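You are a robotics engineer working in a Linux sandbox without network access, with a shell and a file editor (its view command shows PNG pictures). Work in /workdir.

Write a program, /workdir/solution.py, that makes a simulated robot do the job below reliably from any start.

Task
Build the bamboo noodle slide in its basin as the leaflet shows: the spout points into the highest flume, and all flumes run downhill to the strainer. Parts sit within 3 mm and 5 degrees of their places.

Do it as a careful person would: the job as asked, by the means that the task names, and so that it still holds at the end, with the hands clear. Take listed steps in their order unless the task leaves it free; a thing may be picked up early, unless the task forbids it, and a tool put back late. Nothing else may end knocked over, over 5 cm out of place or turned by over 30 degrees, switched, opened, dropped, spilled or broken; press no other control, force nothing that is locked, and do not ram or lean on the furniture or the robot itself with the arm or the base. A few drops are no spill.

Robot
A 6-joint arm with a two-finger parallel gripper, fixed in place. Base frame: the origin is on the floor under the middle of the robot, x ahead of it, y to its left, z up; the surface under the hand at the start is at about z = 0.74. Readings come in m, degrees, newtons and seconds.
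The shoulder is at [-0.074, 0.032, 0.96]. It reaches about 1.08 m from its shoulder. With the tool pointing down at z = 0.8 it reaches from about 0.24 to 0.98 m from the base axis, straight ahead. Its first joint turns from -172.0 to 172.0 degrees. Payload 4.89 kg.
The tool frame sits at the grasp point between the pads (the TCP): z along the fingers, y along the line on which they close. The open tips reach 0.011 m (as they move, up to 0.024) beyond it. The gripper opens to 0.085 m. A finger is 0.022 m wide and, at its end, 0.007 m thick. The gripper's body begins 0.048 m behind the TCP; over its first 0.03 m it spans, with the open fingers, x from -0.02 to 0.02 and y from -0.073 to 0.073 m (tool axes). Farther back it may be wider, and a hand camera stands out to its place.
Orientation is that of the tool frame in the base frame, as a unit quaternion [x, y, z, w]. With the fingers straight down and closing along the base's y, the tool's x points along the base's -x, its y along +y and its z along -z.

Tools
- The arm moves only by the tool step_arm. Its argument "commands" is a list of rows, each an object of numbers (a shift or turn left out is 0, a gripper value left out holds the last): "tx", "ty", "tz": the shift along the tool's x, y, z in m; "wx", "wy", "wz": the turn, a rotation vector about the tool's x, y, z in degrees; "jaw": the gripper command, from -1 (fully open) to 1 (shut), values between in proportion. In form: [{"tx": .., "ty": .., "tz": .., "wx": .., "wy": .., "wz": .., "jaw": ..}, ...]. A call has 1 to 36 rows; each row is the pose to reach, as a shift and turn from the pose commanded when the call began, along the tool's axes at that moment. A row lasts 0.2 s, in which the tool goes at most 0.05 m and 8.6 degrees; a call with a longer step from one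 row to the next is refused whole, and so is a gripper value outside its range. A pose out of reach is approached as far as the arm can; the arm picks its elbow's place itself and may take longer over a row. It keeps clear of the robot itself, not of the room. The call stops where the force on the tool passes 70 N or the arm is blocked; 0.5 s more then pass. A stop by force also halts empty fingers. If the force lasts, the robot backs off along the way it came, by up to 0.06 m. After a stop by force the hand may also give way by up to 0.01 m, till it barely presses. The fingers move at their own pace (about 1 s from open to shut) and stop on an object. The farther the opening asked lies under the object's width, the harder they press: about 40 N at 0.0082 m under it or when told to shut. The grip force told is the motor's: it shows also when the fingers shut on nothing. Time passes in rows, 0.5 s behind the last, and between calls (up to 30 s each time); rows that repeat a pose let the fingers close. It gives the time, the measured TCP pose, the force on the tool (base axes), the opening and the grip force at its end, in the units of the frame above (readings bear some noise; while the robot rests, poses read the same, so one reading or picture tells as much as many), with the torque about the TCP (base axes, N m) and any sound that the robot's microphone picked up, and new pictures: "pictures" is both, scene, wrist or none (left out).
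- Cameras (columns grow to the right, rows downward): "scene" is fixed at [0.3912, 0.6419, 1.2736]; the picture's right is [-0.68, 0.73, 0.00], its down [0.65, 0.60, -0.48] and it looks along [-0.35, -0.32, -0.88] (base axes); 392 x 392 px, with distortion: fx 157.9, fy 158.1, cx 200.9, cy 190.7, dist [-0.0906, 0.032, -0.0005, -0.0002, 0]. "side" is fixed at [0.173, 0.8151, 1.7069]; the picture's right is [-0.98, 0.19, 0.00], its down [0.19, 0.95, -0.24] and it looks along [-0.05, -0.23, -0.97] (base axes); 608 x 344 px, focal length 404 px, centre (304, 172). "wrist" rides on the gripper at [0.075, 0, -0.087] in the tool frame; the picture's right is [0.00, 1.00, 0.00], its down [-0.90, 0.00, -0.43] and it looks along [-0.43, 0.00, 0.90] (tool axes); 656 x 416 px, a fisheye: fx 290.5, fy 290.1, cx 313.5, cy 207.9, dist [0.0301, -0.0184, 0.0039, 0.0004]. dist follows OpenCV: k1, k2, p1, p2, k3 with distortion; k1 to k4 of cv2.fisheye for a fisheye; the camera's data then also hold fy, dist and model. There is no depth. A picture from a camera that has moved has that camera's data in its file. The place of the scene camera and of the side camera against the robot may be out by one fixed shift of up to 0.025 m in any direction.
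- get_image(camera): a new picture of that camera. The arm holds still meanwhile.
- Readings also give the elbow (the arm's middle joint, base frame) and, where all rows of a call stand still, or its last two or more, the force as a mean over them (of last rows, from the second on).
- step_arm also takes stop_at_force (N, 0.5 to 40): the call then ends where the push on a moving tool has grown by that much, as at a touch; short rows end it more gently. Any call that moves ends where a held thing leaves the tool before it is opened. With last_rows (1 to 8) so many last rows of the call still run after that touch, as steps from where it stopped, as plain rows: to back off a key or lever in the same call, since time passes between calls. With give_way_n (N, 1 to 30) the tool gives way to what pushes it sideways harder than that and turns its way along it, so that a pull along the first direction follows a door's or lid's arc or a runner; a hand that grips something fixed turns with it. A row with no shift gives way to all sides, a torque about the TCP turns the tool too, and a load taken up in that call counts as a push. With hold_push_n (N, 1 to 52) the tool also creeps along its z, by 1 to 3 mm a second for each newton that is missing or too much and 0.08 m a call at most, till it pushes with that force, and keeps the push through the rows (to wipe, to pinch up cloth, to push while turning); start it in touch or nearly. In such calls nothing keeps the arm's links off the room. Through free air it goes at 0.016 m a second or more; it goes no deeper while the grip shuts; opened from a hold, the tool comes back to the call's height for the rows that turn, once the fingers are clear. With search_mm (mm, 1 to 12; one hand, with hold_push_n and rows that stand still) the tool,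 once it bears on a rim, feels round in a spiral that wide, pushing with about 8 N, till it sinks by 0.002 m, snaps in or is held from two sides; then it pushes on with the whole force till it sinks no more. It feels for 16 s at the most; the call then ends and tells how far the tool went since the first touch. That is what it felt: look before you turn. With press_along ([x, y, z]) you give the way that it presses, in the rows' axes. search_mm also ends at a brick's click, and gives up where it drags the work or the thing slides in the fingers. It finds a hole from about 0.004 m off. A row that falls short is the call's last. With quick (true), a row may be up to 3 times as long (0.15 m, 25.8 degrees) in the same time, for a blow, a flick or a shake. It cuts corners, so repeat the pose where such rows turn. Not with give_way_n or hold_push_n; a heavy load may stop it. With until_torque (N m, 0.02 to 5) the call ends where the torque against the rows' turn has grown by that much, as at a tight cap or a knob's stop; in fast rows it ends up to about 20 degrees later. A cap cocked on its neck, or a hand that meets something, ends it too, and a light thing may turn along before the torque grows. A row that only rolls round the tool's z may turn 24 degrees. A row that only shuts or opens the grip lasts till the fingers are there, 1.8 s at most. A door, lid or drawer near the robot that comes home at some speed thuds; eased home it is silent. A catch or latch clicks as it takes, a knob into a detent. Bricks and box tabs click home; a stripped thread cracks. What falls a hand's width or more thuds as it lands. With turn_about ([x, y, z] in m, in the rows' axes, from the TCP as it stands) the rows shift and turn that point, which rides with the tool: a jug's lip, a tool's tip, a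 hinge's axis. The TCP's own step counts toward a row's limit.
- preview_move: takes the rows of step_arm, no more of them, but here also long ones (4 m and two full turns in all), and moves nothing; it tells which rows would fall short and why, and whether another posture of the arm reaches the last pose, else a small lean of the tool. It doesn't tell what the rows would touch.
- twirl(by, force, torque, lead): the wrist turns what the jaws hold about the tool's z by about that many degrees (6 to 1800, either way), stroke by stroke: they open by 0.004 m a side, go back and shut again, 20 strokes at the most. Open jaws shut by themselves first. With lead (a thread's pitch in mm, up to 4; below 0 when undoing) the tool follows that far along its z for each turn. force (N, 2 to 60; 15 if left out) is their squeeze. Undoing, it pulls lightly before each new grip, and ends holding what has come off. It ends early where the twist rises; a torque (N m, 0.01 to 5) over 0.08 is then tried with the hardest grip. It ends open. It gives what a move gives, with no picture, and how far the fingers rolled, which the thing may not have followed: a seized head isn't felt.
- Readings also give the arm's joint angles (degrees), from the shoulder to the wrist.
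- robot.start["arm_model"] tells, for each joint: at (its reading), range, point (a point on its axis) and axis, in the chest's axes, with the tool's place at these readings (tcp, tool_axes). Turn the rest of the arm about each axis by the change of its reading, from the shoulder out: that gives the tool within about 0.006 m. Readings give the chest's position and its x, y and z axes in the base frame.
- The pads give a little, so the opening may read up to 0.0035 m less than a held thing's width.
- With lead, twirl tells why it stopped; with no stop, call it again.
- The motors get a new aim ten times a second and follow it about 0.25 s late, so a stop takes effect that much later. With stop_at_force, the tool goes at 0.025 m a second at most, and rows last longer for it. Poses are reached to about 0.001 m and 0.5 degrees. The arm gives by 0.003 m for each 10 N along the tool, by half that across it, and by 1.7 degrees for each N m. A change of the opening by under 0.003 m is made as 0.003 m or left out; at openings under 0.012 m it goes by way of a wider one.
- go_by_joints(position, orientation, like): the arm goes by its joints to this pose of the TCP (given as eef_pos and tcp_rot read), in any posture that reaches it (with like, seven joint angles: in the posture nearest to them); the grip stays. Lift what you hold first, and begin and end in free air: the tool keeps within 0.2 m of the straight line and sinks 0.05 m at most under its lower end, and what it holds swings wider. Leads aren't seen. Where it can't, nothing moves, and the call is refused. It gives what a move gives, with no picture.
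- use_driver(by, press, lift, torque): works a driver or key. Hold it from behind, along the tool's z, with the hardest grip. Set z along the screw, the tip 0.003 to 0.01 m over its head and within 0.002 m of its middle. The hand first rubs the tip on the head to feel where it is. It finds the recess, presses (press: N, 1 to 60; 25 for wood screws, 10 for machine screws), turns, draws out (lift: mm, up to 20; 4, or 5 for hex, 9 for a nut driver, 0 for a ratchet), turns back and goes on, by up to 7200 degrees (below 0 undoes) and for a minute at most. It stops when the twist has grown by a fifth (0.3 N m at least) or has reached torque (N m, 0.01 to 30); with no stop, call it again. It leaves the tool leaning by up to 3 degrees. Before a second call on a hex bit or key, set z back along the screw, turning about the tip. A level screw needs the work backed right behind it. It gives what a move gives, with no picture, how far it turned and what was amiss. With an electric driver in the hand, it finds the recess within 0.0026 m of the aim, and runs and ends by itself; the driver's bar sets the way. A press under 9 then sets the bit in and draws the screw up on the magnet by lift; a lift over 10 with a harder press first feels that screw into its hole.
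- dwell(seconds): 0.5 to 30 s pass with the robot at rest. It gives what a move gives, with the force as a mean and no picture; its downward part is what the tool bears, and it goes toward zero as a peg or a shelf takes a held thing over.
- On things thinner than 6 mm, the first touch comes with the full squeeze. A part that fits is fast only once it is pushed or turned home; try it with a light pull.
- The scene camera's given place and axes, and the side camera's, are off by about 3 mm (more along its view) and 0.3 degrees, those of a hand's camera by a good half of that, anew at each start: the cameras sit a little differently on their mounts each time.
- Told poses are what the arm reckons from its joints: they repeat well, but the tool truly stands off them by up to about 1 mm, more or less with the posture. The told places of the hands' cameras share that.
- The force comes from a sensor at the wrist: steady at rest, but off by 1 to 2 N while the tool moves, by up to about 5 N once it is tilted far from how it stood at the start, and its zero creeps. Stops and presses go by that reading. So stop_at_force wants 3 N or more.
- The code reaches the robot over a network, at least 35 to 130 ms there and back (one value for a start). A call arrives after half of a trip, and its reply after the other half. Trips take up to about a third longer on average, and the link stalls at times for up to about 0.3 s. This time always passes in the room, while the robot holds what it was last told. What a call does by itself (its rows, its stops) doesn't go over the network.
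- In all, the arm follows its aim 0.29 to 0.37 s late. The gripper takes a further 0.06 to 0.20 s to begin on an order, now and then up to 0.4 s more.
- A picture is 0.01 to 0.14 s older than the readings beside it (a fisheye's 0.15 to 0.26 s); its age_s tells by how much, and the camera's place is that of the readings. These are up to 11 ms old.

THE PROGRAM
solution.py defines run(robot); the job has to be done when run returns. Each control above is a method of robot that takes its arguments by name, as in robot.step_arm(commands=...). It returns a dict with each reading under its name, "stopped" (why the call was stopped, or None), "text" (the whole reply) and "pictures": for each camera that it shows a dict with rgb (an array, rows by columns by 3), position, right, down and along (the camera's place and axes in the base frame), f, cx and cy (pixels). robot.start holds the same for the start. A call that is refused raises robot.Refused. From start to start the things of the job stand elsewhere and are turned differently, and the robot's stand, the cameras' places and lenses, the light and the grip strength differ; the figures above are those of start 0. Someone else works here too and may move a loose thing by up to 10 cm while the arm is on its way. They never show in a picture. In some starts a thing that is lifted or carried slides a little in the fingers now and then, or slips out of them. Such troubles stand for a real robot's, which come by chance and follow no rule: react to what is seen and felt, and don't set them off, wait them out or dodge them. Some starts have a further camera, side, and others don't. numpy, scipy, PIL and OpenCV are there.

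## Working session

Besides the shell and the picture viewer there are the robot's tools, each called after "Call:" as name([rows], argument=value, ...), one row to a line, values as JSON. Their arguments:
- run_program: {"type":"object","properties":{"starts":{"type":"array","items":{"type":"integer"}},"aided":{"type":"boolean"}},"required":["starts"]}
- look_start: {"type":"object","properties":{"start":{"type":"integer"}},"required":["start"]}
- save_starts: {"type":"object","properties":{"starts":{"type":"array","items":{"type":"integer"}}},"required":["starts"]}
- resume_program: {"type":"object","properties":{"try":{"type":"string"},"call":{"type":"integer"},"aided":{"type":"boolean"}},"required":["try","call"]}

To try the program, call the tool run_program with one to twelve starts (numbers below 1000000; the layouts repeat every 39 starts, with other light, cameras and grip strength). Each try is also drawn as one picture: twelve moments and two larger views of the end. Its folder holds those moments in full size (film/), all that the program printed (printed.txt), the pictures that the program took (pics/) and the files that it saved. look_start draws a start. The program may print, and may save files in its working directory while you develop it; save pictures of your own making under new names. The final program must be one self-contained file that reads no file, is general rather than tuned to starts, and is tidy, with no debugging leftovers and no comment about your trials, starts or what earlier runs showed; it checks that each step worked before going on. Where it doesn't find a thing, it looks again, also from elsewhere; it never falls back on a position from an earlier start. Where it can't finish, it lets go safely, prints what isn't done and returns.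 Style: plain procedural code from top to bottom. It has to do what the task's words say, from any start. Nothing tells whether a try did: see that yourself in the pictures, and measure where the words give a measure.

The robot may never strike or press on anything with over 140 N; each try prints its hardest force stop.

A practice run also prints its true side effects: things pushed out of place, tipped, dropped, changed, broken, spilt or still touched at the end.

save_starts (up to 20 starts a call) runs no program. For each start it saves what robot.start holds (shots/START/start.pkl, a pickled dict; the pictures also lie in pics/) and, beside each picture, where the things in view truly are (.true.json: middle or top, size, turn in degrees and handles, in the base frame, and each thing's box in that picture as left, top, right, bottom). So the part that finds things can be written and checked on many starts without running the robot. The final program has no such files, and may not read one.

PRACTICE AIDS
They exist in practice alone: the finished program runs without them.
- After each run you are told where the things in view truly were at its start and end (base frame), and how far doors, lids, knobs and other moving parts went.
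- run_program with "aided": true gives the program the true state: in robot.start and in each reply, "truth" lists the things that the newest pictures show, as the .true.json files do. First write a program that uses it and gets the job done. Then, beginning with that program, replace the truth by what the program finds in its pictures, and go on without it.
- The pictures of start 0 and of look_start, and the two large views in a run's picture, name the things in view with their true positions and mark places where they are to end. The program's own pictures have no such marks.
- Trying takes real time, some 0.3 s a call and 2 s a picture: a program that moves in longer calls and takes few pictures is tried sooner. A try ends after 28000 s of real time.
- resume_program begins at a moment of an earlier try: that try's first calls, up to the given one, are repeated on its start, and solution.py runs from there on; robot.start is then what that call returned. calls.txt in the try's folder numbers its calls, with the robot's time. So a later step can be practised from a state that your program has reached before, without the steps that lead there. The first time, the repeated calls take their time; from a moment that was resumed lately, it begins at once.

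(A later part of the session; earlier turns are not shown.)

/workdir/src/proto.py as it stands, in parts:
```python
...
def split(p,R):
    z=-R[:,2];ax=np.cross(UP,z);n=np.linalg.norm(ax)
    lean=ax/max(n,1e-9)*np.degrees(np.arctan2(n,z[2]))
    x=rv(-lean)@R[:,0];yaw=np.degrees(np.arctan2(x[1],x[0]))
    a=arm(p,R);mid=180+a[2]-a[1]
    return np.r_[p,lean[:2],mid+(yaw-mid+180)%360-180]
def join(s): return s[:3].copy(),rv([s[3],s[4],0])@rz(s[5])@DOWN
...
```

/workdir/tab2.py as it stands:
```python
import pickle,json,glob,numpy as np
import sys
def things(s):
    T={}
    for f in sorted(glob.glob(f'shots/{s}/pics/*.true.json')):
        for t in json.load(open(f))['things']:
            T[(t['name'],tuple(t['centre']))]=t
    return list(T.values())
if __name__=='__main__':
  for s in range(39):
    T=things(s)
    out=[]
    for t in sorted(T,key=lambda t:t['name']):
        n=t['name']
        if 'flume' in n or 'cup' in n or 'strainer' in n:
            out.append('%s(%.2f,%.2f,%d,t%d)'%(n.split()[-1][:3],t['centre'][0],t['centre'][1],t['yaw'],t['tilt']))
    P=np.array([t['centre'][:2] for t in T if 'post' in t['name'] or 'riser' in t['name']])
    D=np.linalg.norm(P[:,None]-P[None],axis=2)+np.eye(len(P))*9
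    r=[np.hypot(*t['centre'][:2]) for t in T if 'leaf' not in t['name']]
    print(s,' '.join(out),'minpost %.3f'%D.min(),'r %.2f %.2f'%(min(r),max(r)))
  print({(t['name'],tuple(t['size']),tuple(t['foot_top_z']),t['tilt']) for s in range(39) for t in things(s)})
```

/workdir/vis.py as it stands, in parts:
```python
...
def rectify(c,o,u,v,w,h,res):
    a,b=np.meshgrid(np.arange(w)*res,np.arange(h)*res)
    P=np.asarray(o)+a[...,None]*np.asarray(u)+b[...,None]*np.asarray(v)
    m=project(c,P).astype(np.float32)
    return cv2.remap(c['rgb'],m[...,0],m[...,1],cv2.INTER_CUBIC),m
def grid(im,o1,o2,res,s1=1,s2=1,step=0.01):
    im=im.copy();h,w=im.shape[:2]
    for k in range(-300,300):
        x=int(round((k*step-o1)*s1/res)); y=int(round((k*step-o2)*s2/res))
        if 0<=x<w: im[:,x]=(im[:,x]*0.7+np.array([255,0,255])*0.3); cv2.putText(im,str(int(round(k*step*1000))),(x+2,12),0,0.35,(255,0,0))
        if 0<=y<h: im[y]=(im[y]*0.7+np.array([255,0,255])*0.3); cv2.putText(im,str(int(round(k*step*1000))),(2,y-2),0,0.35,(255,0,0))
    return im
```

```bash
cd /workdir; python3 - <<'E'
import numpy as np,pickle,cv2
from vis import *
from PIL import Image
def q(z,az,r):
    rr=np.sqrt(r*r-.134**2);q1=az-np.degrees(np.arcsin(.134/r));x=rr-.1;y=z+.242-.96;d=np.hypot(x,y)
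    q2=np.degrees(np.arctan2(x,y)-np.arccos((.425**2+d*d-.392**2)/(2*.425*d)));return round(q1,1),round(q2,1)
for z,az,r in[(.765,105,.275),(.85,60,.23),(.85,75,.275),(.85,90,.275),(.85,105,.305),(.95,45,.2),(.95,60,.32),(.95,75,.35),(.95,90,.35),(.95,105,.38),(1.06,45,.155),(1.06,45,.25),(1.06,45,.3),(1.06,45,.35),(1.06,60,.365),(1.06,75,.38),(1.06,90,.38),(1.06,105,.41)]:
    print(z,az,r,'fail',q(z,az,r),'ok',q(z,az,r+.015))
ims=[]
for s,n in((4,'side'),(5,'side'),(6,'side'),(8,'side'),(6,'scene'),(7,'scene'),(0,'scene'),(22,'side')):
    c=pickle.load(open(f'shots/{s}/start.pkl','rb'))['pictures'][n]
    im,_=rectify(c,[-.25,-.3,.7975],[0,1,0],[1,0,0],480,480,.00125)
    ims.append(grid(im,-.3,-.25,.00125,step=.05))
Image.fromarray(np.vstack([np.hstack(ims[:4]),np.hstack(ims[4:])])).save('v/a.png')
from tab2 import things
for s in range(39):
    T=[t for t in things(s) if 'post' in t['name'] or 'riser' in t['name']]
    print(s,[(t['name'].split()[0][:3],int(np.degrees(np.arctan2(t['centre'][1],t['centre'][0]-.06))),round(float(np.hypot(t['centre'][1],t['centre'][0]-.06)),2)) for t in T if np.hypot(t['centre'][1],t['centre'][0]-.06)<.35])
E
```

```text
0.765 105 0.275 fail (np.float64(75.8), np.float64(4.3)) ok (np.float64(77.5), np.float64(6.1))
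0.85 60 0.23 fail (np.float64(24.4), np.float64(-33.9)) ok (np.float64(26.8), np.float64(-28.7))
0.85 75 0.275 fail (np.float64(45.8), np.float64(-20.3)) ok (np.float64(47.5), np.float64(-16.7))
0.85 90 0.275 fail (np.float64(60.8), np.float64(-20.3)) ok (np.float64(62.5), np.float64(-16.7))
0.85 105 0.305 fail (np.float64(78.9), np.float64(-13.5)) ok (np.float64(80.2), np.float64(-10.5))
0.95 45 0.2 fail (np.float64(2.9), np.float64(-53.8)) ok (np.float64(6.4), np.float64(-49.1))
0.95 60 0.32 fail (np.float64(35.2), np.float64(-23.3)) ok (np.float64(36.4), np.float64(-20.4))
0.95 75 0.35 fail (np.float64(52.5), np.float64(-17.6)) ok (np.float64(53.5), np.float64(-14.9))
0.95 90 0.35 fail (np.float64(67.5), np.float64(-17.6)) ok (np.float64(68.5), np.float64(-14.9))
0.95 105 0.38 fail (np.float64(84.4), np.float64(-12.4)) ok (np.float64(85.2), np.float64(-9.9))
1.06 45 0.155 fail (np.float64(-14.8), np.float64(-64.0)) ok (np.float64(-7.0), np.float64(-59.5))
1.06 45 0.25 fail (np.float64(12.6), np.float64(-41.3)) ok (np.float64(14.6), np.float64(-38.3))
1.06 45 0.3 fail (np.float64(18.5), np.float64(-31.7)) ok (np.float64(19.8), np.float64(-29.0))
1.06 45 0.35 fail (np.float64(22.5), np.float64(-22.9)) ok (np.float64(23.5), np.float64(-20.4))
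1.06 60 0.365 fail (np.float64(38.5), np.float64(-20.4)) ok (np.float64(39.4), np.float64(-18.0))
1.06 75 0.38 fail (np.float64(54.4), np.float64(-18.0)) ok (np.float64(55.2), np.float64(-15.6))
1.06 90 0.38 fail (np.float64(69.4), np.float64(-18.0)) ok (np.float64(70.2), np.float64(-15.6))
1.06 105 0.41 fail (np.float64(85.9), np.float64(-13.3)) ok (np.float64(86.6), np.float64(-11.0))
0 [('sho', 76, 0.33), ('tal', 65, 0.34)]
1 [('tal', 74, 0.34)]
2 [('sho', 38, 0.32), ('tal', 49, 0.34)]
3 []
4 [('tal', 79, 0.34), ('tal', 68, 0.31), ('bam', 60, 0.34)]
5 []
6 [('sho', 79, 0.31)]
7 [('tal', 80, 0.28)]
8 []
9 [('sho', 49, 0.32), ('med', 59, 0.34), ('tal', 33, 0.32)]
10 [('med', 83, 0.33)]
11 []
12 [('med', 87, 0.33)]
13 []
14 [('sho', 56, 0.35), ('bam', 18, 0.31)]
15 []
16 []
17 []
18 [('sho', 77, 0.31), ('tal', 55, 0.35)]
19 [('sho', 92, 0.34), ('sho', 80, 0.3)]
20 [('med', 90, 0.34)]
21 [('sho', 81, 0.35), ('med', 92, 0.31)]
22 [('sho', 86, 0.26), ('med', 84, 0.34), ('tal', 72, 0.33)]
23 []
24 [('med', 61, 0.32), ('med', 90, 0.35)]
25 []
26 [('sho', 60, 0.32), ('sho', 31, 0.3), ('med', 70, 0.22), ('tal', 20, 0.31), ('tal', 52, 0.26)]
27 []
28 []
29 [('sho', 50, 0.32), ('sho', 43, 0.21), ('med', 21, 0.34), ('tal', 29, 0.32), ('tal', 52, 0.27), ('bam', 14, 0.28)]
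30 [('sho', 66, 0.32), ('med', 82, 0.29)]
31 [('med', 55, 0.3), ('med', 43, 0.31), ('tal', 26, 0.29)]
32 [('sho', 74, 0.28), ('tal', 67, 0.34)]
33 []
34 []
35 [('sho', 91, 0.35)]
36 [('sho', 89, 0.35)]
37 []
38 [('sho', 89, 0.33)]
```

View /workdir/v/a.png

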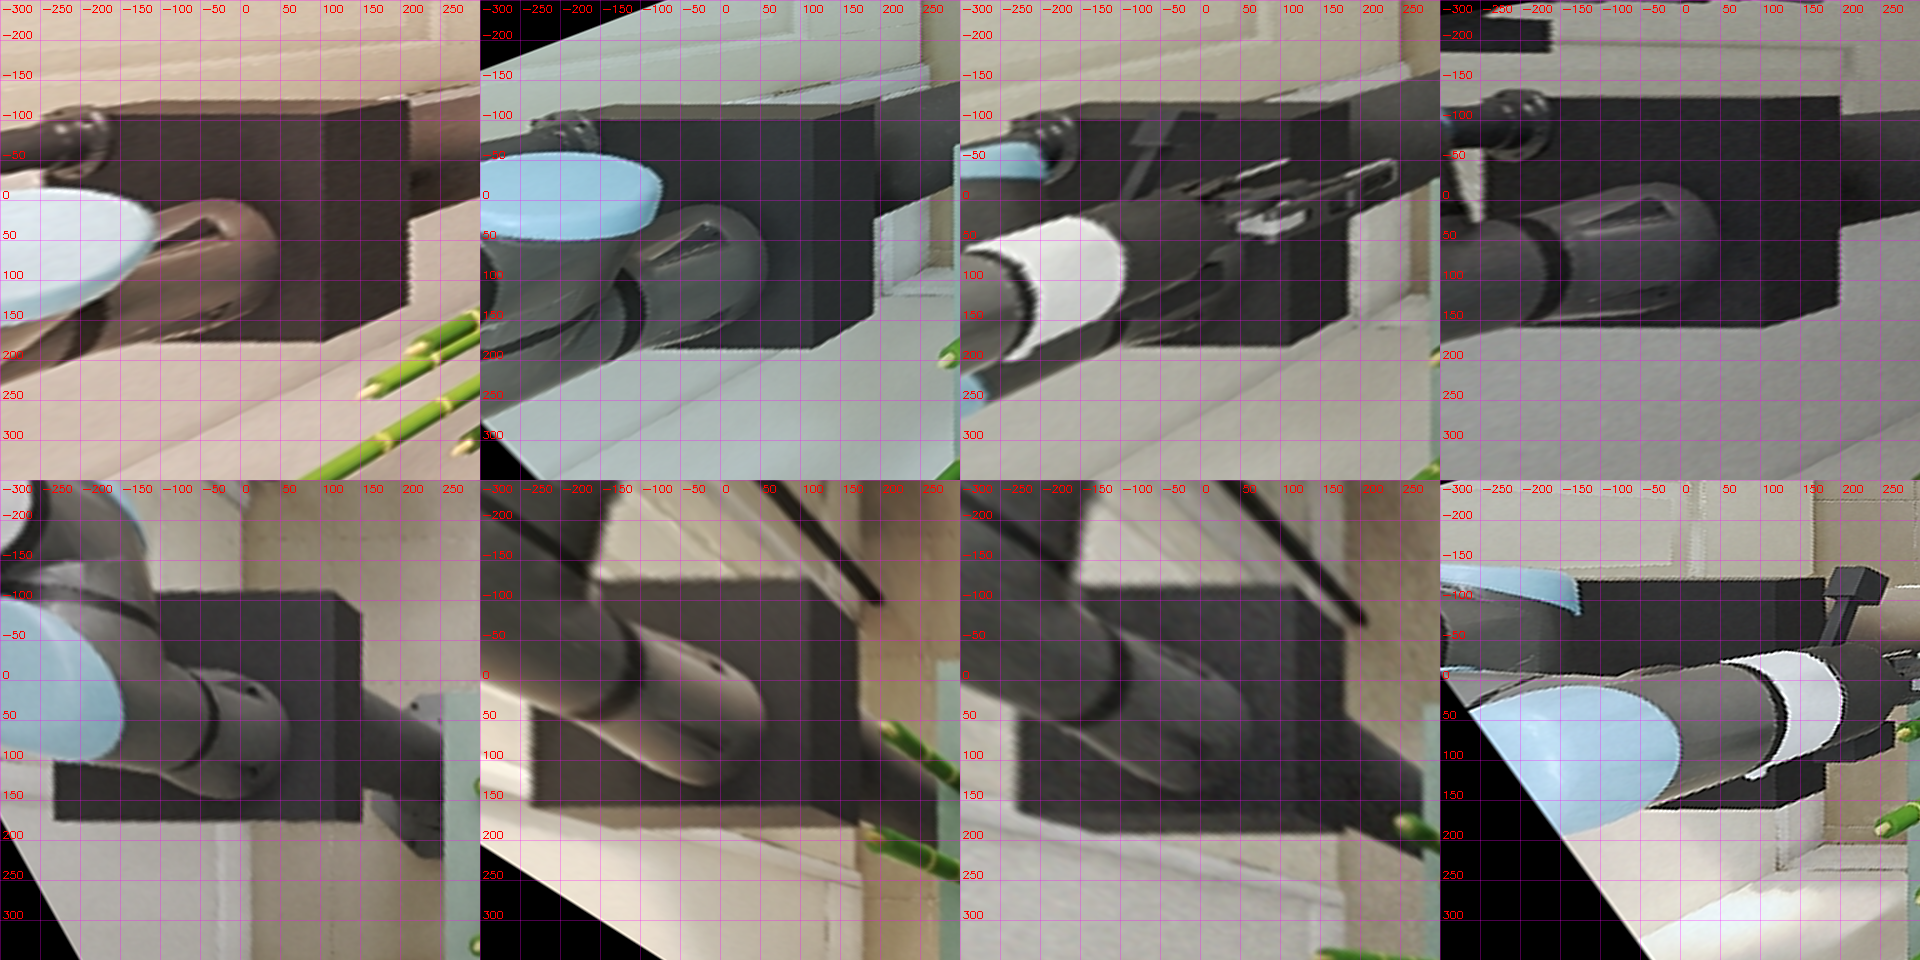

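```bash
cd /workdir; cat > src/a_model.py <<'E'
"""Builds the bamboo noodle slide in its basin, in the order of the leaflet.

The wrist camera finds the parts and measures them, on the table and in the
hand.  Every move is checked against a model of the hand, the arm and the
table.  Lengths are in metres, angles in degrees.
"""
import cv2
import numpy as np
from scipy import ndimage
from scipy.spatial.transform import Rotation

# ---------------------------------------------------------------- the kit
# A part's frame has its origin in the middle of its underside and z up.
# A flume's x runs downhill, the cup's x along its spout.
POST_HEIGHT = {"short post": 0.028, "medium post": 0.070, "tall post": 0.112, "riser": 0.168}
POST_RADIUS = 0.013
PEG_HEIGHT = 0.011
FLUME_RIM = 0.042
FLUME_SLOPE = 0.105
FLUME_FOOT = 0.041
WIDTH = {**{kind: 0.026 for kind in POST_HEIGHT}, "flume": 0.042, "spout cup": 0.040, "strainer": 0.056}
BASIN_FLOOR = 0.004
BASIN_PEGS = np.array([(78.5, -70), (-3.5, -70), (88, -27.5), (88, 54.5),
                       (45.5, 62), (-36.5, 62), (-97.5, 62)]) / 1000
BASIN_RING = np.array([-0.0615, -0.0637])

# The leaflet's steps: part, place in the basin, height over its floor, turn.
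STEPS = [
    ("strainer", BASIN_RING, 0.0, None),
    ("short post", BASIN_PEGS[0], 0.0, None),
    ("short post", BASIN_PEGS[1], 0.0, None),
    ("flume", BASIN_PEGS[0:2].mean(0), POST_HEIGHT["short post"], 180),
    ("medium post", BASIN_PEGS[2], 0.0, None),
    ("medium post", BASIN_PEGS[3], 0.0, None),
    ("flume", BASIN_PEGS[2:4].mean(0), POST_HEIGHT["medium post"], -90),
    ("tall post", BASIN_PEGS[4], 0.0, None),
    ("tall post", BASIN_PEGS[5], 0.0, None),
    ("flume", BASIN_PEGS[4:6].mean(0), POST_HEIGHT["tall post"], 0),
    ("riser", BASIN_PEGS[6], 0.0, None),
    ("spout cup", BASIN_PEGS[6], POST_HEIGHT["riser"], 0),
]

# ---------------------------------------------------------------- the robot
OPEN = 0.085
TABLE_HEIGHT = 0.74
UPPER_ARM, FOREARM, ARM_OFFSET, WRIST_LINK, TOOL_LENGTH = 0.425, 0.392, 0.134, 0.100, 0.242
MAST = np.array([-0.135, -0.185])  # from the first joint's axis
UP = np.array([0.0, 0.0, 1.0])
FINGERS_DOWN = np.diag([1.0, -1.0, -1.0])


# ---------------------------------------------------------------- geometry
def turn(axis, degrees):
    return Rotation.from_rotvec(np.multiply.outer(degrees, axis), degrees=True).as_matrix()


def spin(degrees):
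    return turn(UP, degrees)


def unit(v):
    return v / np.maximum(np.linalg.norm(v, axis=-1, keepdims=True), 1e-12)


def frame(p=(0, 0, 0), R=np.eye(3)):
    T = np.eye(4)
    T[:3, :3], T[:3, 3] = R, p
    return T


def shifted(T, shift):
    return frame(T[:3, 3] + shift, T[:3, :3])


def apply(T, points):
    return points @ T[:3, :3].T + T[:3, 3]


def angle_between(a, b):
    return np.degrees(np.arccos(np.clip(np.sum(unit(a) * unit(b), axis=-1), -1, 1)))


def heading(v):
    return np.degrees(np.arctan2(v[..., 1], v[..., 0]))


def wrap(degrees):
    return (degrees + 180) % 360 - 180


def circle(radius, z, n, centre=(0, 0)):
    a = (np.arange(n) + 0.5) * 2 * np.pi / n
    return np.stack([centre[0] + radius * np.cos(a), centre[1] + radius * np.sin(a), np.full(n, z)], 1)
E
cat > src/b_plan.py <<'E'


# ---------------------------------------------------------------- room for the hand
def tip_travel(width):
    """How far the fingertips have come forward at this opening."""
    return np.sqrt(0.0575 ** 2 - (width / 2 - 0.005) ** 2) - 0.0436


def hand_boxes(width):
    """Middles and half sizes of boxes that cover the hand, in the tool frame."""
    e, h = tip_travel(width), width / 2
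    boxes = [(-0.020, 0.020, -0.040, 0.040, -0.100, -0.048), (-0.039, 0.039, -0.028, 0.028, -0.24, -0.085),
             (-0.028, 0.028, -0.039, 0.039, -0.24, -0.085), (0.030, 0.100, -0.020, 0.020, -0.135, -0.078),
             (-0.058, -0.030, -0.025, 0.025, -0.125, -0.078)]
    for x, inner, outer, back, front in ((0.011, h, h + 0.010, e - 0.027, e + 0.011),
                                         (0.020, h, h + 0.031, -0.055, e - 0.022),
                                         (0.015, 0.030, 0.072, -0.097, -0.048)):
        boxes += [(-x, x, inner, outer, back, front), (-x, x, -outer, -inner, back, front)]
    boxes = np.array(boxes)
    return (boxes[:, 1::2] + boxes[:, ::2]) / 2, (boxes[:, 1::2] - boxes[:, ::2]) / 2


def balls(kind, T):
    """Rows of x, y, z and radius that cover a thing at the pose T."""
    if kind in POST_HEIGHT:
        rows = [(0, 0, z, POST_RADIUS) for z in np.arange(POST_HEIGHT[kind] - 0.002, 0.004, -0.007)]
    elif kind == "flume":
        rows = [(x, y, FLUME_RIM - x * FLUME_SLOPE - z, 0.008) for x in np.linspace(-0.069, 0.069, 15)
                for y, z in ((-0.014, 0.006), (0, 0.013), (0.014, 0.006))]
        rows += [(x, 0, 0.011, 0.013) for x in (-FLUME_FOOT, FLUME_FOOT)]
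    elif kind == "spout cup":
        rows = [(*p, 0.008) for z in (0.007, 0.023, 0.039) for p in circle(0.013, z, 9)]
        rows += [(x, 0, 0.030 - 0.3 * x, 0.007) for x in (0.025, 0.035, 0.044)]
    elif kind == "strainer":
        rows = [(*p, 0.008) for z in (0.007, 0.027) for p in circle(0.021, z, 14)]
    elif kind == "basin":
        rows = [(x, y, 0.016, 0.006) for x in np.linspace(-0.126, 0.126, 29) for y in (-0.104, 0.104)]
        rows += [(x, y, 0.016, 0.006) for x in (-0.126, 0.126) for y in np.linspace(-0.095, 0.095, 22)]
        rows += [(x, y, 0.010, 0.006) for x, y in BASIN_PEGS]
    elif kind == "leaflet":
        rows = [(x, 0.589 * s + 0.022, 0.808 * s - 0.016, 0.032) for x in np.linspace(-0.185, 0.185, 14)
                for s in np.linspace(0.02, 0.305, 11)]
    else:  # the robot's stand and foot
        rows = [(x, 0.080, -0.175, 0.03) for x in np.linspace(-0.15, 0.085, 9)]
        rows += [(0.085, y, -0.175, 0.03) for y in np.linspace(-0.2, 0.05, 9)]
        rows += [(0, 0, z, 0.08) for z in (-0.12, -0.06, 0.0)]
    rows = np.array(rows, float)
    rows[:, :3] = apply(T, rows[:, :3])
    return rows


def obstacles(world, without=None):
    things = world["parts"] + world["fixtures"]
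    return np.vstack([balls(t["kind"], t["pose"]) for t in things if t is not without])


def arm_posture(world, poses):
    """For tool poses: whether the arm reaches them, its first and last joint, and points on its wrist."""
    z = poses[:, :3, 2]
    wrist = poses[:, :3, 3] - TOOL_LENGTH * z - world["shoulder"]
    radius = np.maximum(np.hypot(wrist[:, 0], wrist[:, 1]), ARM_OFFSET + 1e-6)
    first = np.arctan2(wrist[:, 1], wrist[:, 0]) - np.arcsin(ARM_OFFSET / radius)
    out = np.stack([np.cos(first), np.sin(first), 0 * first], 1)
    side = np.cross(UP, out)
    link = np.cross(side, z)
    bend = np.linalg.norm(link, axis=1)
    link = unit(link)
    last = np.degrees(np.arctan2(-np.sum(link * poses[:, :3, 1], 1), np.sum(link * poses[:, :3, 0], 1)))
    forearm_end = wrist + WRIST_LINK * link - ARM_OFFSET * side
    ahead, reach = np.sum(forearm_end * out, 1), np.linalg.norm(forearm_end, axis=1)
    cosine = (UPPER_ARM ** 2 + reach ** 2 - FOREARM ** 2) / (2 * UPPER_ARM * reach)
    elbow = UPPER_ARM * np.sin(np.arctan2(ahead, forearm_end[:, 2]) - np.arccos(np.clip(cosine, -1, 1)))
    mast_ahead, mast_side = out[:, :2] @ MAST, side[:, :2] @ MAST
    mast_gap = np.hypot(np.maximum(np.minimum(elbow, 0) - mast_ahead, 0), mast_side - np.clip(mast_side, 0, 0.14))
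    good = ((reach > 0.162) & (reach < 0.806) & (ahead > 0.06) & (np.abs(last) < 168)
            & (bend > 0.35) & (mast_gap > 0.116))
    joints = np.stack([wrist, wrist + WRIST_LINK * link, forearm_end], 1) + world["shoulder"]
    return good, np.degrees(first), last, joints


def clearance(world, poses, width, things, load=None):
    """The smallest gap between the things and the hand, the wrist or the load, for each tool pose."""
    middle, half = hand_boxes(width)
    gaps = np.full(len(poses), 0.04)
    for i, (T, joints) in enumerate(zip(poses, arm_posture(world, poses)[3])):
        local = (things[:, :3] - T[:3, 3]) @ T[:3, :3]
        near = np.all(np.abs(local - (0.02, 0, -0.1)) < np.add((0.11, 0.10, 0.16), things[:, 3:]), axis=1)
        if near.any():
            d = np.abs(local[near, None] - middle) - half
            d = np.linalg.norm(np.maximum(d, 0), axis=2) + np.minimum(d.max(2), 0) - things[near, 3:]
            gaps[i] = min(gaps[i], d.min())
        d = np.linalg.norm(things[:, None, :3] - joints, axis=2) - things[:, 3:] - 0.065
        gaps[i] = min(gaps[i], d.min(), joints[:, 2].min() - 0.065 - world["table"])
        if load is not None:
            near = np.all((local > load[:, :3].min(0) - 0.08) & (local < load[:, :3].max(0) + 0.08), axis=1)
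            if near.any():
                d = np.linalg.norm(local[near, None] - load[:, :3], axis=2) - things[near, 3:] - load[:, 3]
                gaps[i] = min(gaps[i], d.min())
    return gaps


def height_over_table(world, poses, width, load=None):
    middle, half = hand_boxes(width)
    up = poses[:, 2, :3]
    low = (up @ middle.T - np.abs(up) @ half.T).min(1)
    if load is not None:
        low = np.minimum(low, (up @ load[:, :3].T - load[:, 3]).min(1))
    return poses[:, 2, 3] + low - world["table"]


# ---------------------------------------------------------------- routes
def to_state(world, T):
    """A tool pose as position, lean and turn, with the turn in the range of the last joint."""
    back = -T[:3, 2]
    lean = unit(np.cross(UP, back)) * angle_between(UP, back)
    yaw = heading(Rotation.from_rotvec(-lean, degrees=True).apply(T[:3, 0]))
    _, first, last, _ = arm_posture(world, T[None])
    near = 180 + first[0] - last[0]
    return np.r_[T[:3, 3], lean[:2], near + wrap(yaw - near)]


def to_poses(states):
    poses = np.tile(np.eye(4), (len(states), 1, 1))
    lean = Rotation.from_rotvec(states[:, 3:6] * (1, 1, 0), degrees=True).as_matrix()
    poses[:, :3, :3], poses[:, :3, 3] = lean @ spin(states[:, 5]) @ FINGERS_DOWN, states[:, :3]
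    return poses


def between(a, b, step, step_turn, ease=False):
    """Tool poses on the way from state a (left out) to state b."""
    d = b - a
    n = int(np.ceil(max(np.linalg.norm(d[:3]) / step, (np.hypot(d[3], d[4]) + abs(d[5])) / step_turn, 1)))
    t = np.arange(1, n + 1) / n
    return to_poses(a + np.outer(t * t * (3 - 2 * t) if ease else t, d))


def find_route(world, start, goal, width, things, load=None, tries=150):
    """States that lead up, across and down from one tool pose to another, or None."""
    margin = 0.015
    a, b = to_state(world, start), to_state(world, goal)
    ends = np.minimum(clearance(world, np.array([start, goal]), width, things, load) - 0.001, margin)
    rng = np.random.default_rng(0)
    options = []
    for z in np.r_[np.arange(min(a[2], b[2]), 1.15, 0.015), max(a[2], b[2])]:
        for k in range(14):
            via = np.array([a, b])
            via[:, 2] = np.maximum(via[:, 2], z)
            if k:
                via[:, :2] += rng.normal(0, 0.012 * k, (2, 2)) * (rng.random((2, 1)) < 0.7)
            path = np.array([a, *via, b])
            options.append((np.linalg.norm(np.diff(path[:, :3], axis=0), axis=1).sum() + 0.2 * (k > 0), path))
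    for _, path in sorted(options, key=lambda option: option[0]):
        legs = [between(s, t, 0.015, 8) for s, t in zip(path, path[1:])]
        moving = [i for i in range(3) if np.abs(path[i + 1] - path[i]).max() > 1e-6]
        if not all(arm_posture(world, legs[i])[0].all() for i in moving if i or path[0, 2] < 0):
            continue
        if 0 in moving and not arm_posture(world, legs[0][1:] if len(legs[0]) > 1 else legs[0])[0].all():
            continue
        if 1 in moving and height_over_table(world, legs[1], width, load).min() < 0.010:
            continue
        needs = (ends[0], margin, ends[1])
        if all(clearance(world, legs[i][part::3], width, things, load).min(initial=1) >= needs[i]
               for part in range(3) for i in moving):
            return [path[0]] + [path[i + 1] for i in moving]
        tries -= 1
        if tries == 0:
            break
    return None


# ---------------------------------------------------------------- grasps
def grasps(kind):
    """Tool poses in the frame of an upright part, each with its lean."""
    around, leans = range(0, 360, 10), (0, 12, -12, 24, -24)
    if kind in POST_HEIGHT:
        height, leans = max(POST_HEIGHT[kind] - 0.016, 0.026), leans + (36, -36)
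    elif kind == "flume":
        height, around = FLUME_RIM + 0.003, (0, 180)
    elif kind == "spout cup":
        height, around = 0.040, (0, 180, 20, -20, 160, -160, 40, -40, 140, -140)
    else:
        height = 0.034
    rolls = (0, 8, -8) if kind == "flume" else (0,)
    found = []
    for yaw in around:
        for lean in leans:
            for roll in rolls:
                R = spin(yaw) @ turn((0, 1, 0), lean) @ turn((1, 0, 0), roll) @ FINGERS_DOWN
                pads = tip_travel(WIDTH[kind]) - 0.008
                found.append((frame(UP * height - R[:, 2] * pads, R), abs(lean) + 3 * abs(roll)))
    return found


def step_pose(world, step):
    _, xy, z, yaw = STEPS[step]
    return world["basin"]["pose"] @ frame((*xy, BASIN_FLOOR + z), spin(yaw or 0))


def plan_transfer(world, part, goals):
    """The best tool poses to take a part and to set it down at one of the goals, or None."""
    kind, width = part["kind"], WIDTH[part["kind"]]
    things = obstacles(world, part)
    holds, leans = map(np.array, zip(*grasps(kind)))
    picks = part["pose"] @ holds
    good, _, last, _ = arm_posture(world, picks)
    good &= height_over_table(world, picks, width) > 0.003
    gaps = np.zeros(len(picks))
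    gaps[good] = clearance(world, picks[good], width + 0.016, things)
    scores = 1000 * np.minimum(gaps, 0.012) - 0.12 * leans - 0.01 * np.abs(last)
    order = [i for i in np.argsort(-scores) if gaps[i] > 0.002]
    for i in order[:60]:
        places = goals @ holds[i]
        reached, _, last_there, _ = arm_posture(world, places)
        if not reached.any():
            continue
        places, last_there = places[reached], last_there[reached]
        room = clearance(world, places, width + 0.012, things)
        j = np.argmax(1000 * np.minimum(room, 0.010) - 0.01 * np.abs(last_there - last[i]))
        if room[j] < 0.003:
            continue
        load = balls(kind, np.linalg.inv(holds[i]))
        if find_route(world, shifted(picks[i], 0.015 * UP), shifted(places[j], 0.02 * UP), width, things, load, 25):
            return {"part": part, "pick": picks[i], "place": places[j], "score": scores[i], "gaps": (gaps[i], room[j])}
    return None
E
cat > t_plan.py <<'E'
import sys,time
for f in('a_model','b_plan'): exec(open(f'src/{f}.py').read())
from tab2 import things as truth
NAMES={'short':'short post','medium':'medium post','tall':'tall post','riser':'riser','flume':'flume','cup':'spout cup','strainer':'strainer','basin':'basin','leaflet':'leaflet'}
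def conv(t):
    k=[v for n,v in NAMES.items() if n in t['name']][0]
    R=spin(t['yaw']);p=np.array(t['centre']);p[2]=t['foot_top_z'][0]
    if k=='spout cup':p=p-R[:,0]*.0145
    if k=='leaflet':p=p-R[:,1]*.0965
    return dict(kind=k,pose=frame(p,R))
def mkworld(T):
    T=[conv(t) for t in T]
    w=dict(shoulder=np.array([.06,0,.96]),table=.74)
    w['basin']=[t for t in T if t['kind']=='basin'][0]
    w['parts']=[t for t in T if t['kind'] in WIDTH]
    L=[t for t in T if t['kind']=='leaflet']
    if not L:
        B=w['basin']['pose'];y=heading(B[:3,0]);y=y if wrap(y)<0 else y+180
        L=[dict(kind='leaflet',pose=frame(B[:3,3]+spin(y)[:,1]*.135,spin(y)))]
    w['fixtures']=[w['basin'],L[0],dict(kind='stand',pose=frame(w['shoulder']))]
    return w
if __name__=='__main__':
  for s in range(39):
    w=mkworld(truth(s));t0=time.time();out=[]
    for i,(k,_,_,yaw) in enumerate(STEPS):
        G=step_pose(w,i);goals=np.array([G@frame(R=spin(a)) for a in (range(0,360,15) if yaw is None else [0])])
        C=[plan_transfer(w,p,goals) for p in w['parts'] if p['kind']==k and 'done' not in p]
        C=[c for c in C if c]
        if not C:
            out.append(k[:3]+' FAIL');p=[p for p in w['parts'] if p['kind']==k and 'done' not in p][0]
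        else:
            c=max(C,key=lambda c:c['score']);p=c['part']
            out.append('%s %d/%d/%d'%(k[:2],c['gaps'][0]*1000,c['gaps'][1]*1000,round(angle_between(-c['pick'][:3,2],UP))))
        p['pose']=G;p['done']=1
    print(s,' '.join(out),'%.1fs'%(time.time()-t0),flush=True)
E
python3 t_plan.py
```

```text
0 st 14/12/0 sh 15/11/0 sh 18/3/24 fl 40/37/0 me 22/3/24 me 13/19/0 fl 2/25/0 ta 40/3/12 ta 12/40/0 fl 40/37/0 ris FAIL sp 32/23/0 9.5s
1 st 12/10/0 sh 15/9/0 sh 5/3/24 fl 14/37/0 me 29/3/12 me 12/14/12 fl 15/37/0 ta 21/3/12 tal FAIL fl 9/37/0 ris FAIL sp 40/23/0 18.0s
2 st 40/12/0 sh 13/12/24 sho FAIL fl 32/37/0 me 13/6/24 me 14/12/0 fl 21/31/0 ta 12/3/12 ta 12/25/0 fl 16/37/0 ris FAIL sp 40/23/0 9.1s
3 st 40/10/0 sh 14/10/24 sh 2/3/24 fl 16/37/0 me 17/3/12 me 22/19/0 fl 40/37/0 ta 17/4/12 ta 40/40/0 fl 40/33/8 ris FAIL sp 40/23/0 8.6s
4 st 21/12/0 sh 40/11/0 sh 15/3/24 fl 40/37/0 me 17/4/12 me 12/10/24 fl 11/37/0 ta 22/3/12 ta 17/18/12 fl 40/37/0 ri 40/10/0 sp 26/23/0 7.4s
5 st 32/11/0 sh 24/9/0 sh 12/3/24 fl 12/37/0 me 40/3/12 me 11/19/0 fl 18/37/0 ta 40/4/12 ta 18/40/0 flu FAIL ri 40/8/0 sp 40/23/0 2.0s
6 st 12/10/0 sh 7/9/36 sho FAIL fl 30/37/0 me 14/4/12 me 13/14/0 fl 19/6/24 ta 40/3/12 tal FAIL fl 21/37/0 ris FAIL sp 40/23/0 21.0s
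7 st 31/10/0 sh 20/11/0 sho FAIL fl 19/37/0 me 14/4/12 me 15/19/0 fl 12/37/0 ta 38/4/12 ta 40/29/12 fl 40/37/0 ri 40/14/12 sp 40/23/0 7.7s
8 st 21/12/0 sh 23/11/0 sho FAIL fl 27/37/0 me 17/3/12 med FAIL fl 16/16/0 ta 31/3/12 tal FAIL fl 40/37/0 ris FAIL sp 40/23/0 21.7s
9 st 33/11/0 sh 14/11/0 sho FAIL fl 34/37/0 me 25/4/12 me 15/19/0 fl 19/37/0 ta 25/3/12 ta 40/40/0 fl 25/37/0 ris FAIL sp 5/22/12 11.6s
10 st 24/10/0 sh 14/11/0 sh 13/3/24 fl 40/37/0 me 12/3/12 me 15/17/36 fl 16/37/0 ta 20/4/12 ta 40/34/0 fl 21/37/0 ris FAIL sp 40/23/0 17.0s
11 st 32/12/0 sh 40/9/0 sho FAIL fl 38/37/0 me 22/4/12 me 22/16/0 fl 15/37/0 ta 15/4/12 ta 40/38/0 fl 40/37/0 ris FAIL sp 29/23/0 8.5s
12 st 15/11/0 sh 13/11/12 sho FAIL fl 31/37/0 me 8/11/36 me 40/19/0 fl 12/29/0 ta 24/3/12 tal FAIL fl 20/37/0 ris FAIL sp 40/23/0 14.2s
13 st 40/12/0 sh 21/9/0 sh 16/3/24 fl 17/37/0 me 13/4/12 me 13/20/0 fl 28/37/0 ta 23/4/12 ta 40/34/0 fl 5/33/25 ri 40/10/0 sp 22/22/12 5.3s
14 st 13/10/0 sh 14/11/0 sho FAIL fl 23/37/0 me 13/4/12 me 6/20/12 fl 13/37/0 ta 40/3/12 ta 37/40/0 flu FAIL ri 40/8/0 sp 18/23/0 1.9s
15 st 32/12/0 sh 27/9/0 sh 4/3/24 fl 40/37/0 me 40/3/12 me 15/20/0 fl 14/37/0 ta 27/3/12 ta 15/25/0 fl 40/33/8 ris FAIL sp 31/23/0 11.6s
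16 st 40/10/0 sh 13/9/0 sh 12/3/24 fl 10/37/0 me 40/3/12 me 12/16/0 fl 20/37/0 ta 26/3/12 tal FAIL fl 40/33/8 ris FAIL sp 40/23/0 12.6s
17 st 33/10/0 sh 22/11/0 sho FAIL fl 21/37/0 me 19/3/12 med FAIL fl 18/37/0 ta 40/4/12 tal FAIL fl 22/37/0 ris FAIL sp 40/23/0 14.8s
18 st 20/10/0 sh 14/9/0 sh 6/3/24 fl 40/37/0 me 2/4/24 me 40/18/0 fl 35/23/0 ta 11/3/12 tal FAIL fl 37/37/0 ris FAIL sp 40/23/0 15.3s
19 st 40/10/0 sh 16/9/0 sho FAIL fl 40/37/0 me 40/3/12 me 13/15/24 fl 18/37/0 ta 14/3/12 tal FAIL fl 9/37/0 ri 40/14/12 sp 36/23/0 14.1s
20 st 15/12/0 sh 14/9/0 sho FAIL fl 35/37/0 me 31/4/12 me 12/19/0 fl 16/35/0 ta 40/3/12 ta 16/40/12 fl 19/37/0 ris FAIL sp 25/23/0 12.6s
21 st 14/12/0 sh 17/11/0 sh 3/3/24 fl 22/37/0 me 23/3/12 me 40/20/0 fl 24/37/0 ta 27/4/12 tal FAIL fl 40/37/0 ris FAIL sp 40/23/0 10.6s
22 st 14/12/0 sh 27/9/0 sh 10/3/24 fl 28/37/0 me 17/4/24 me 19/20/0 fl 13/28/0 ta 28/4/12 tal FAIL fl 40/37/0 ris FAIL sp 40/23/0 12.5s
23 st 13/12/0 sh 12/9/0 sh 35/3/24 fl 22/37/0 me 12/3/12 me 5/10/12 fl 6/14/0 ta 21/3/12 ta 8/29/12 fl 40/37/12 ris FAIL sp 39/23/0 11.8s
24 st 40/10/0 sh 14/11/0 sh 19/3/24 fl 27/37/0 med FAIL me 40/18/0 fl 15/17/0 ta 13/3/12 ta 12/28/24 fl 12/33/8 ris FAIL sp 40/23/0 7.0s
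25 st 17/12/0 sh 14/10/12 sh 12/3/24 fl 40/37/0 me 12/3/12 me 12/20/12 fl 13/37/0 ta 21/4/12 tal FAIL fl 12/33/8 ri 40/11/12 sp 36/23/0 13.0s
26 st 40/11/0 sh 12/10/12 sh 15/3/24 fl 40/37/0 me 23/3/12 me 16/19/12 fl 16/37/0 ta 40/3/12 ta 17/25/12 fl 40/37/0 ris FAIL sp 26/23/0 8.1s
27 st 12/12/0 sh 11/10/12 sh 24/3/24 fl 31/37/0 me 13/6/36 me 28/18/0 fl 17/20/0 ta 40/3/12 ta 19/40/0 flu FAIL ri 40/8/0 sp 19/23/0 5.1s
28 st 13/11/0 sh 16/10/24 sh 2/3/24 fl 33/37/0 me 40/4/12 me 14/20/0 fl 13/37/0 ta 22/4/12 tal FAIL fl 40/37/0 ris FAIL sp 40/23/0 13.7s
29 st 15/11/0 sh 8/11/12 sho FAIL fl 16/33/0 me 40/4/12 me 10/17/12 fl 11/37/0 ta 40/4/12 ta 13/40/0 fl 7/33/14 ris FAIL sp 28/23/0 6.1s
30 st 21/10/0 sh 11/9/0 sho FAIL fl 26/37/0 me 14/6/24 med FAIL fl 6/3/0 ta 14/4/12 ta 40/29/12 fl 40/37/0 ris FAIL sp 40/23/0 13.2s
31 st 17/11/0 sh 15/11/0 sho FAIL fl 40/37/0 me 18/4/12 me 40/18/0 fl 15/19/0 ta 28/4/12 ta 12/40/0 fl 40/37/0 ris FAIL sp 31/23/0 6.9s
32 st 24/10/0 sh 10/10/12 sho FAIL fl 12/37/0 me 16/4/12 me 9/18/24 fl 13/37/0 ta 40/4/12 ta 32/19/0 fl 40/37/0 ris FAIL sp 40/23/0 7.5s
33 st 40/12/12 sh 15/11/12 sho FAIL fl 20/37/0 me 13/4/12 me 14/16/0 fl 17/37/0 ta 12/4/12 ta 40/40/0 fl 40/38/24 ris FAIL sp 40/23/0 10.6s
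34 st 16/12/0 sh 23/7/0 sho FAIL fl 17/37/0 me 29/3/12 me 11/24/36 fl 4/25/0 ta 13/3/12 ta 29/38/0 fl 13/33/8 ris FAIL sp 32/23/0 6.6s
35 st 11/12/0 sh 31/11/0 sho FAIL fl 22/37/0 me 40/3/12 me 5/17/0 fl 14/33/0 ta 16/4/12 ta 40/40/0 fl 40/37/12 ris FAIL sp 39/23/0 10.0s
36 st 17/12/0 sh 14/11/0 sho FAIL fl 27/37/0 me 18/4/12 me 13/19/0 fl 13/37/0 ta 20/4/12 ta 35/40/0 fl 40/37/0 ris FAIL sp 40/23/0 10.5s
37 st 17/12/0 sh 14/9/0 sh 18/3/24 fl 35/37/0 me 19/4/12 me 14/19/0 fl 15/37/0 ta 17/4/12 tal FAIL fl 11/37/0 ris FAIL sp 40/23/0 12.6s
38 st 40/12/0 sh 29/9/0 sh 5/3/24 fl 19/37/0 me 12/4/12 me 14/19/0 fl 8/37/0 ta 17/3/12 tal FAIL fl 14/37/0 ris FAIL sp 40/23/0 10.2s
```

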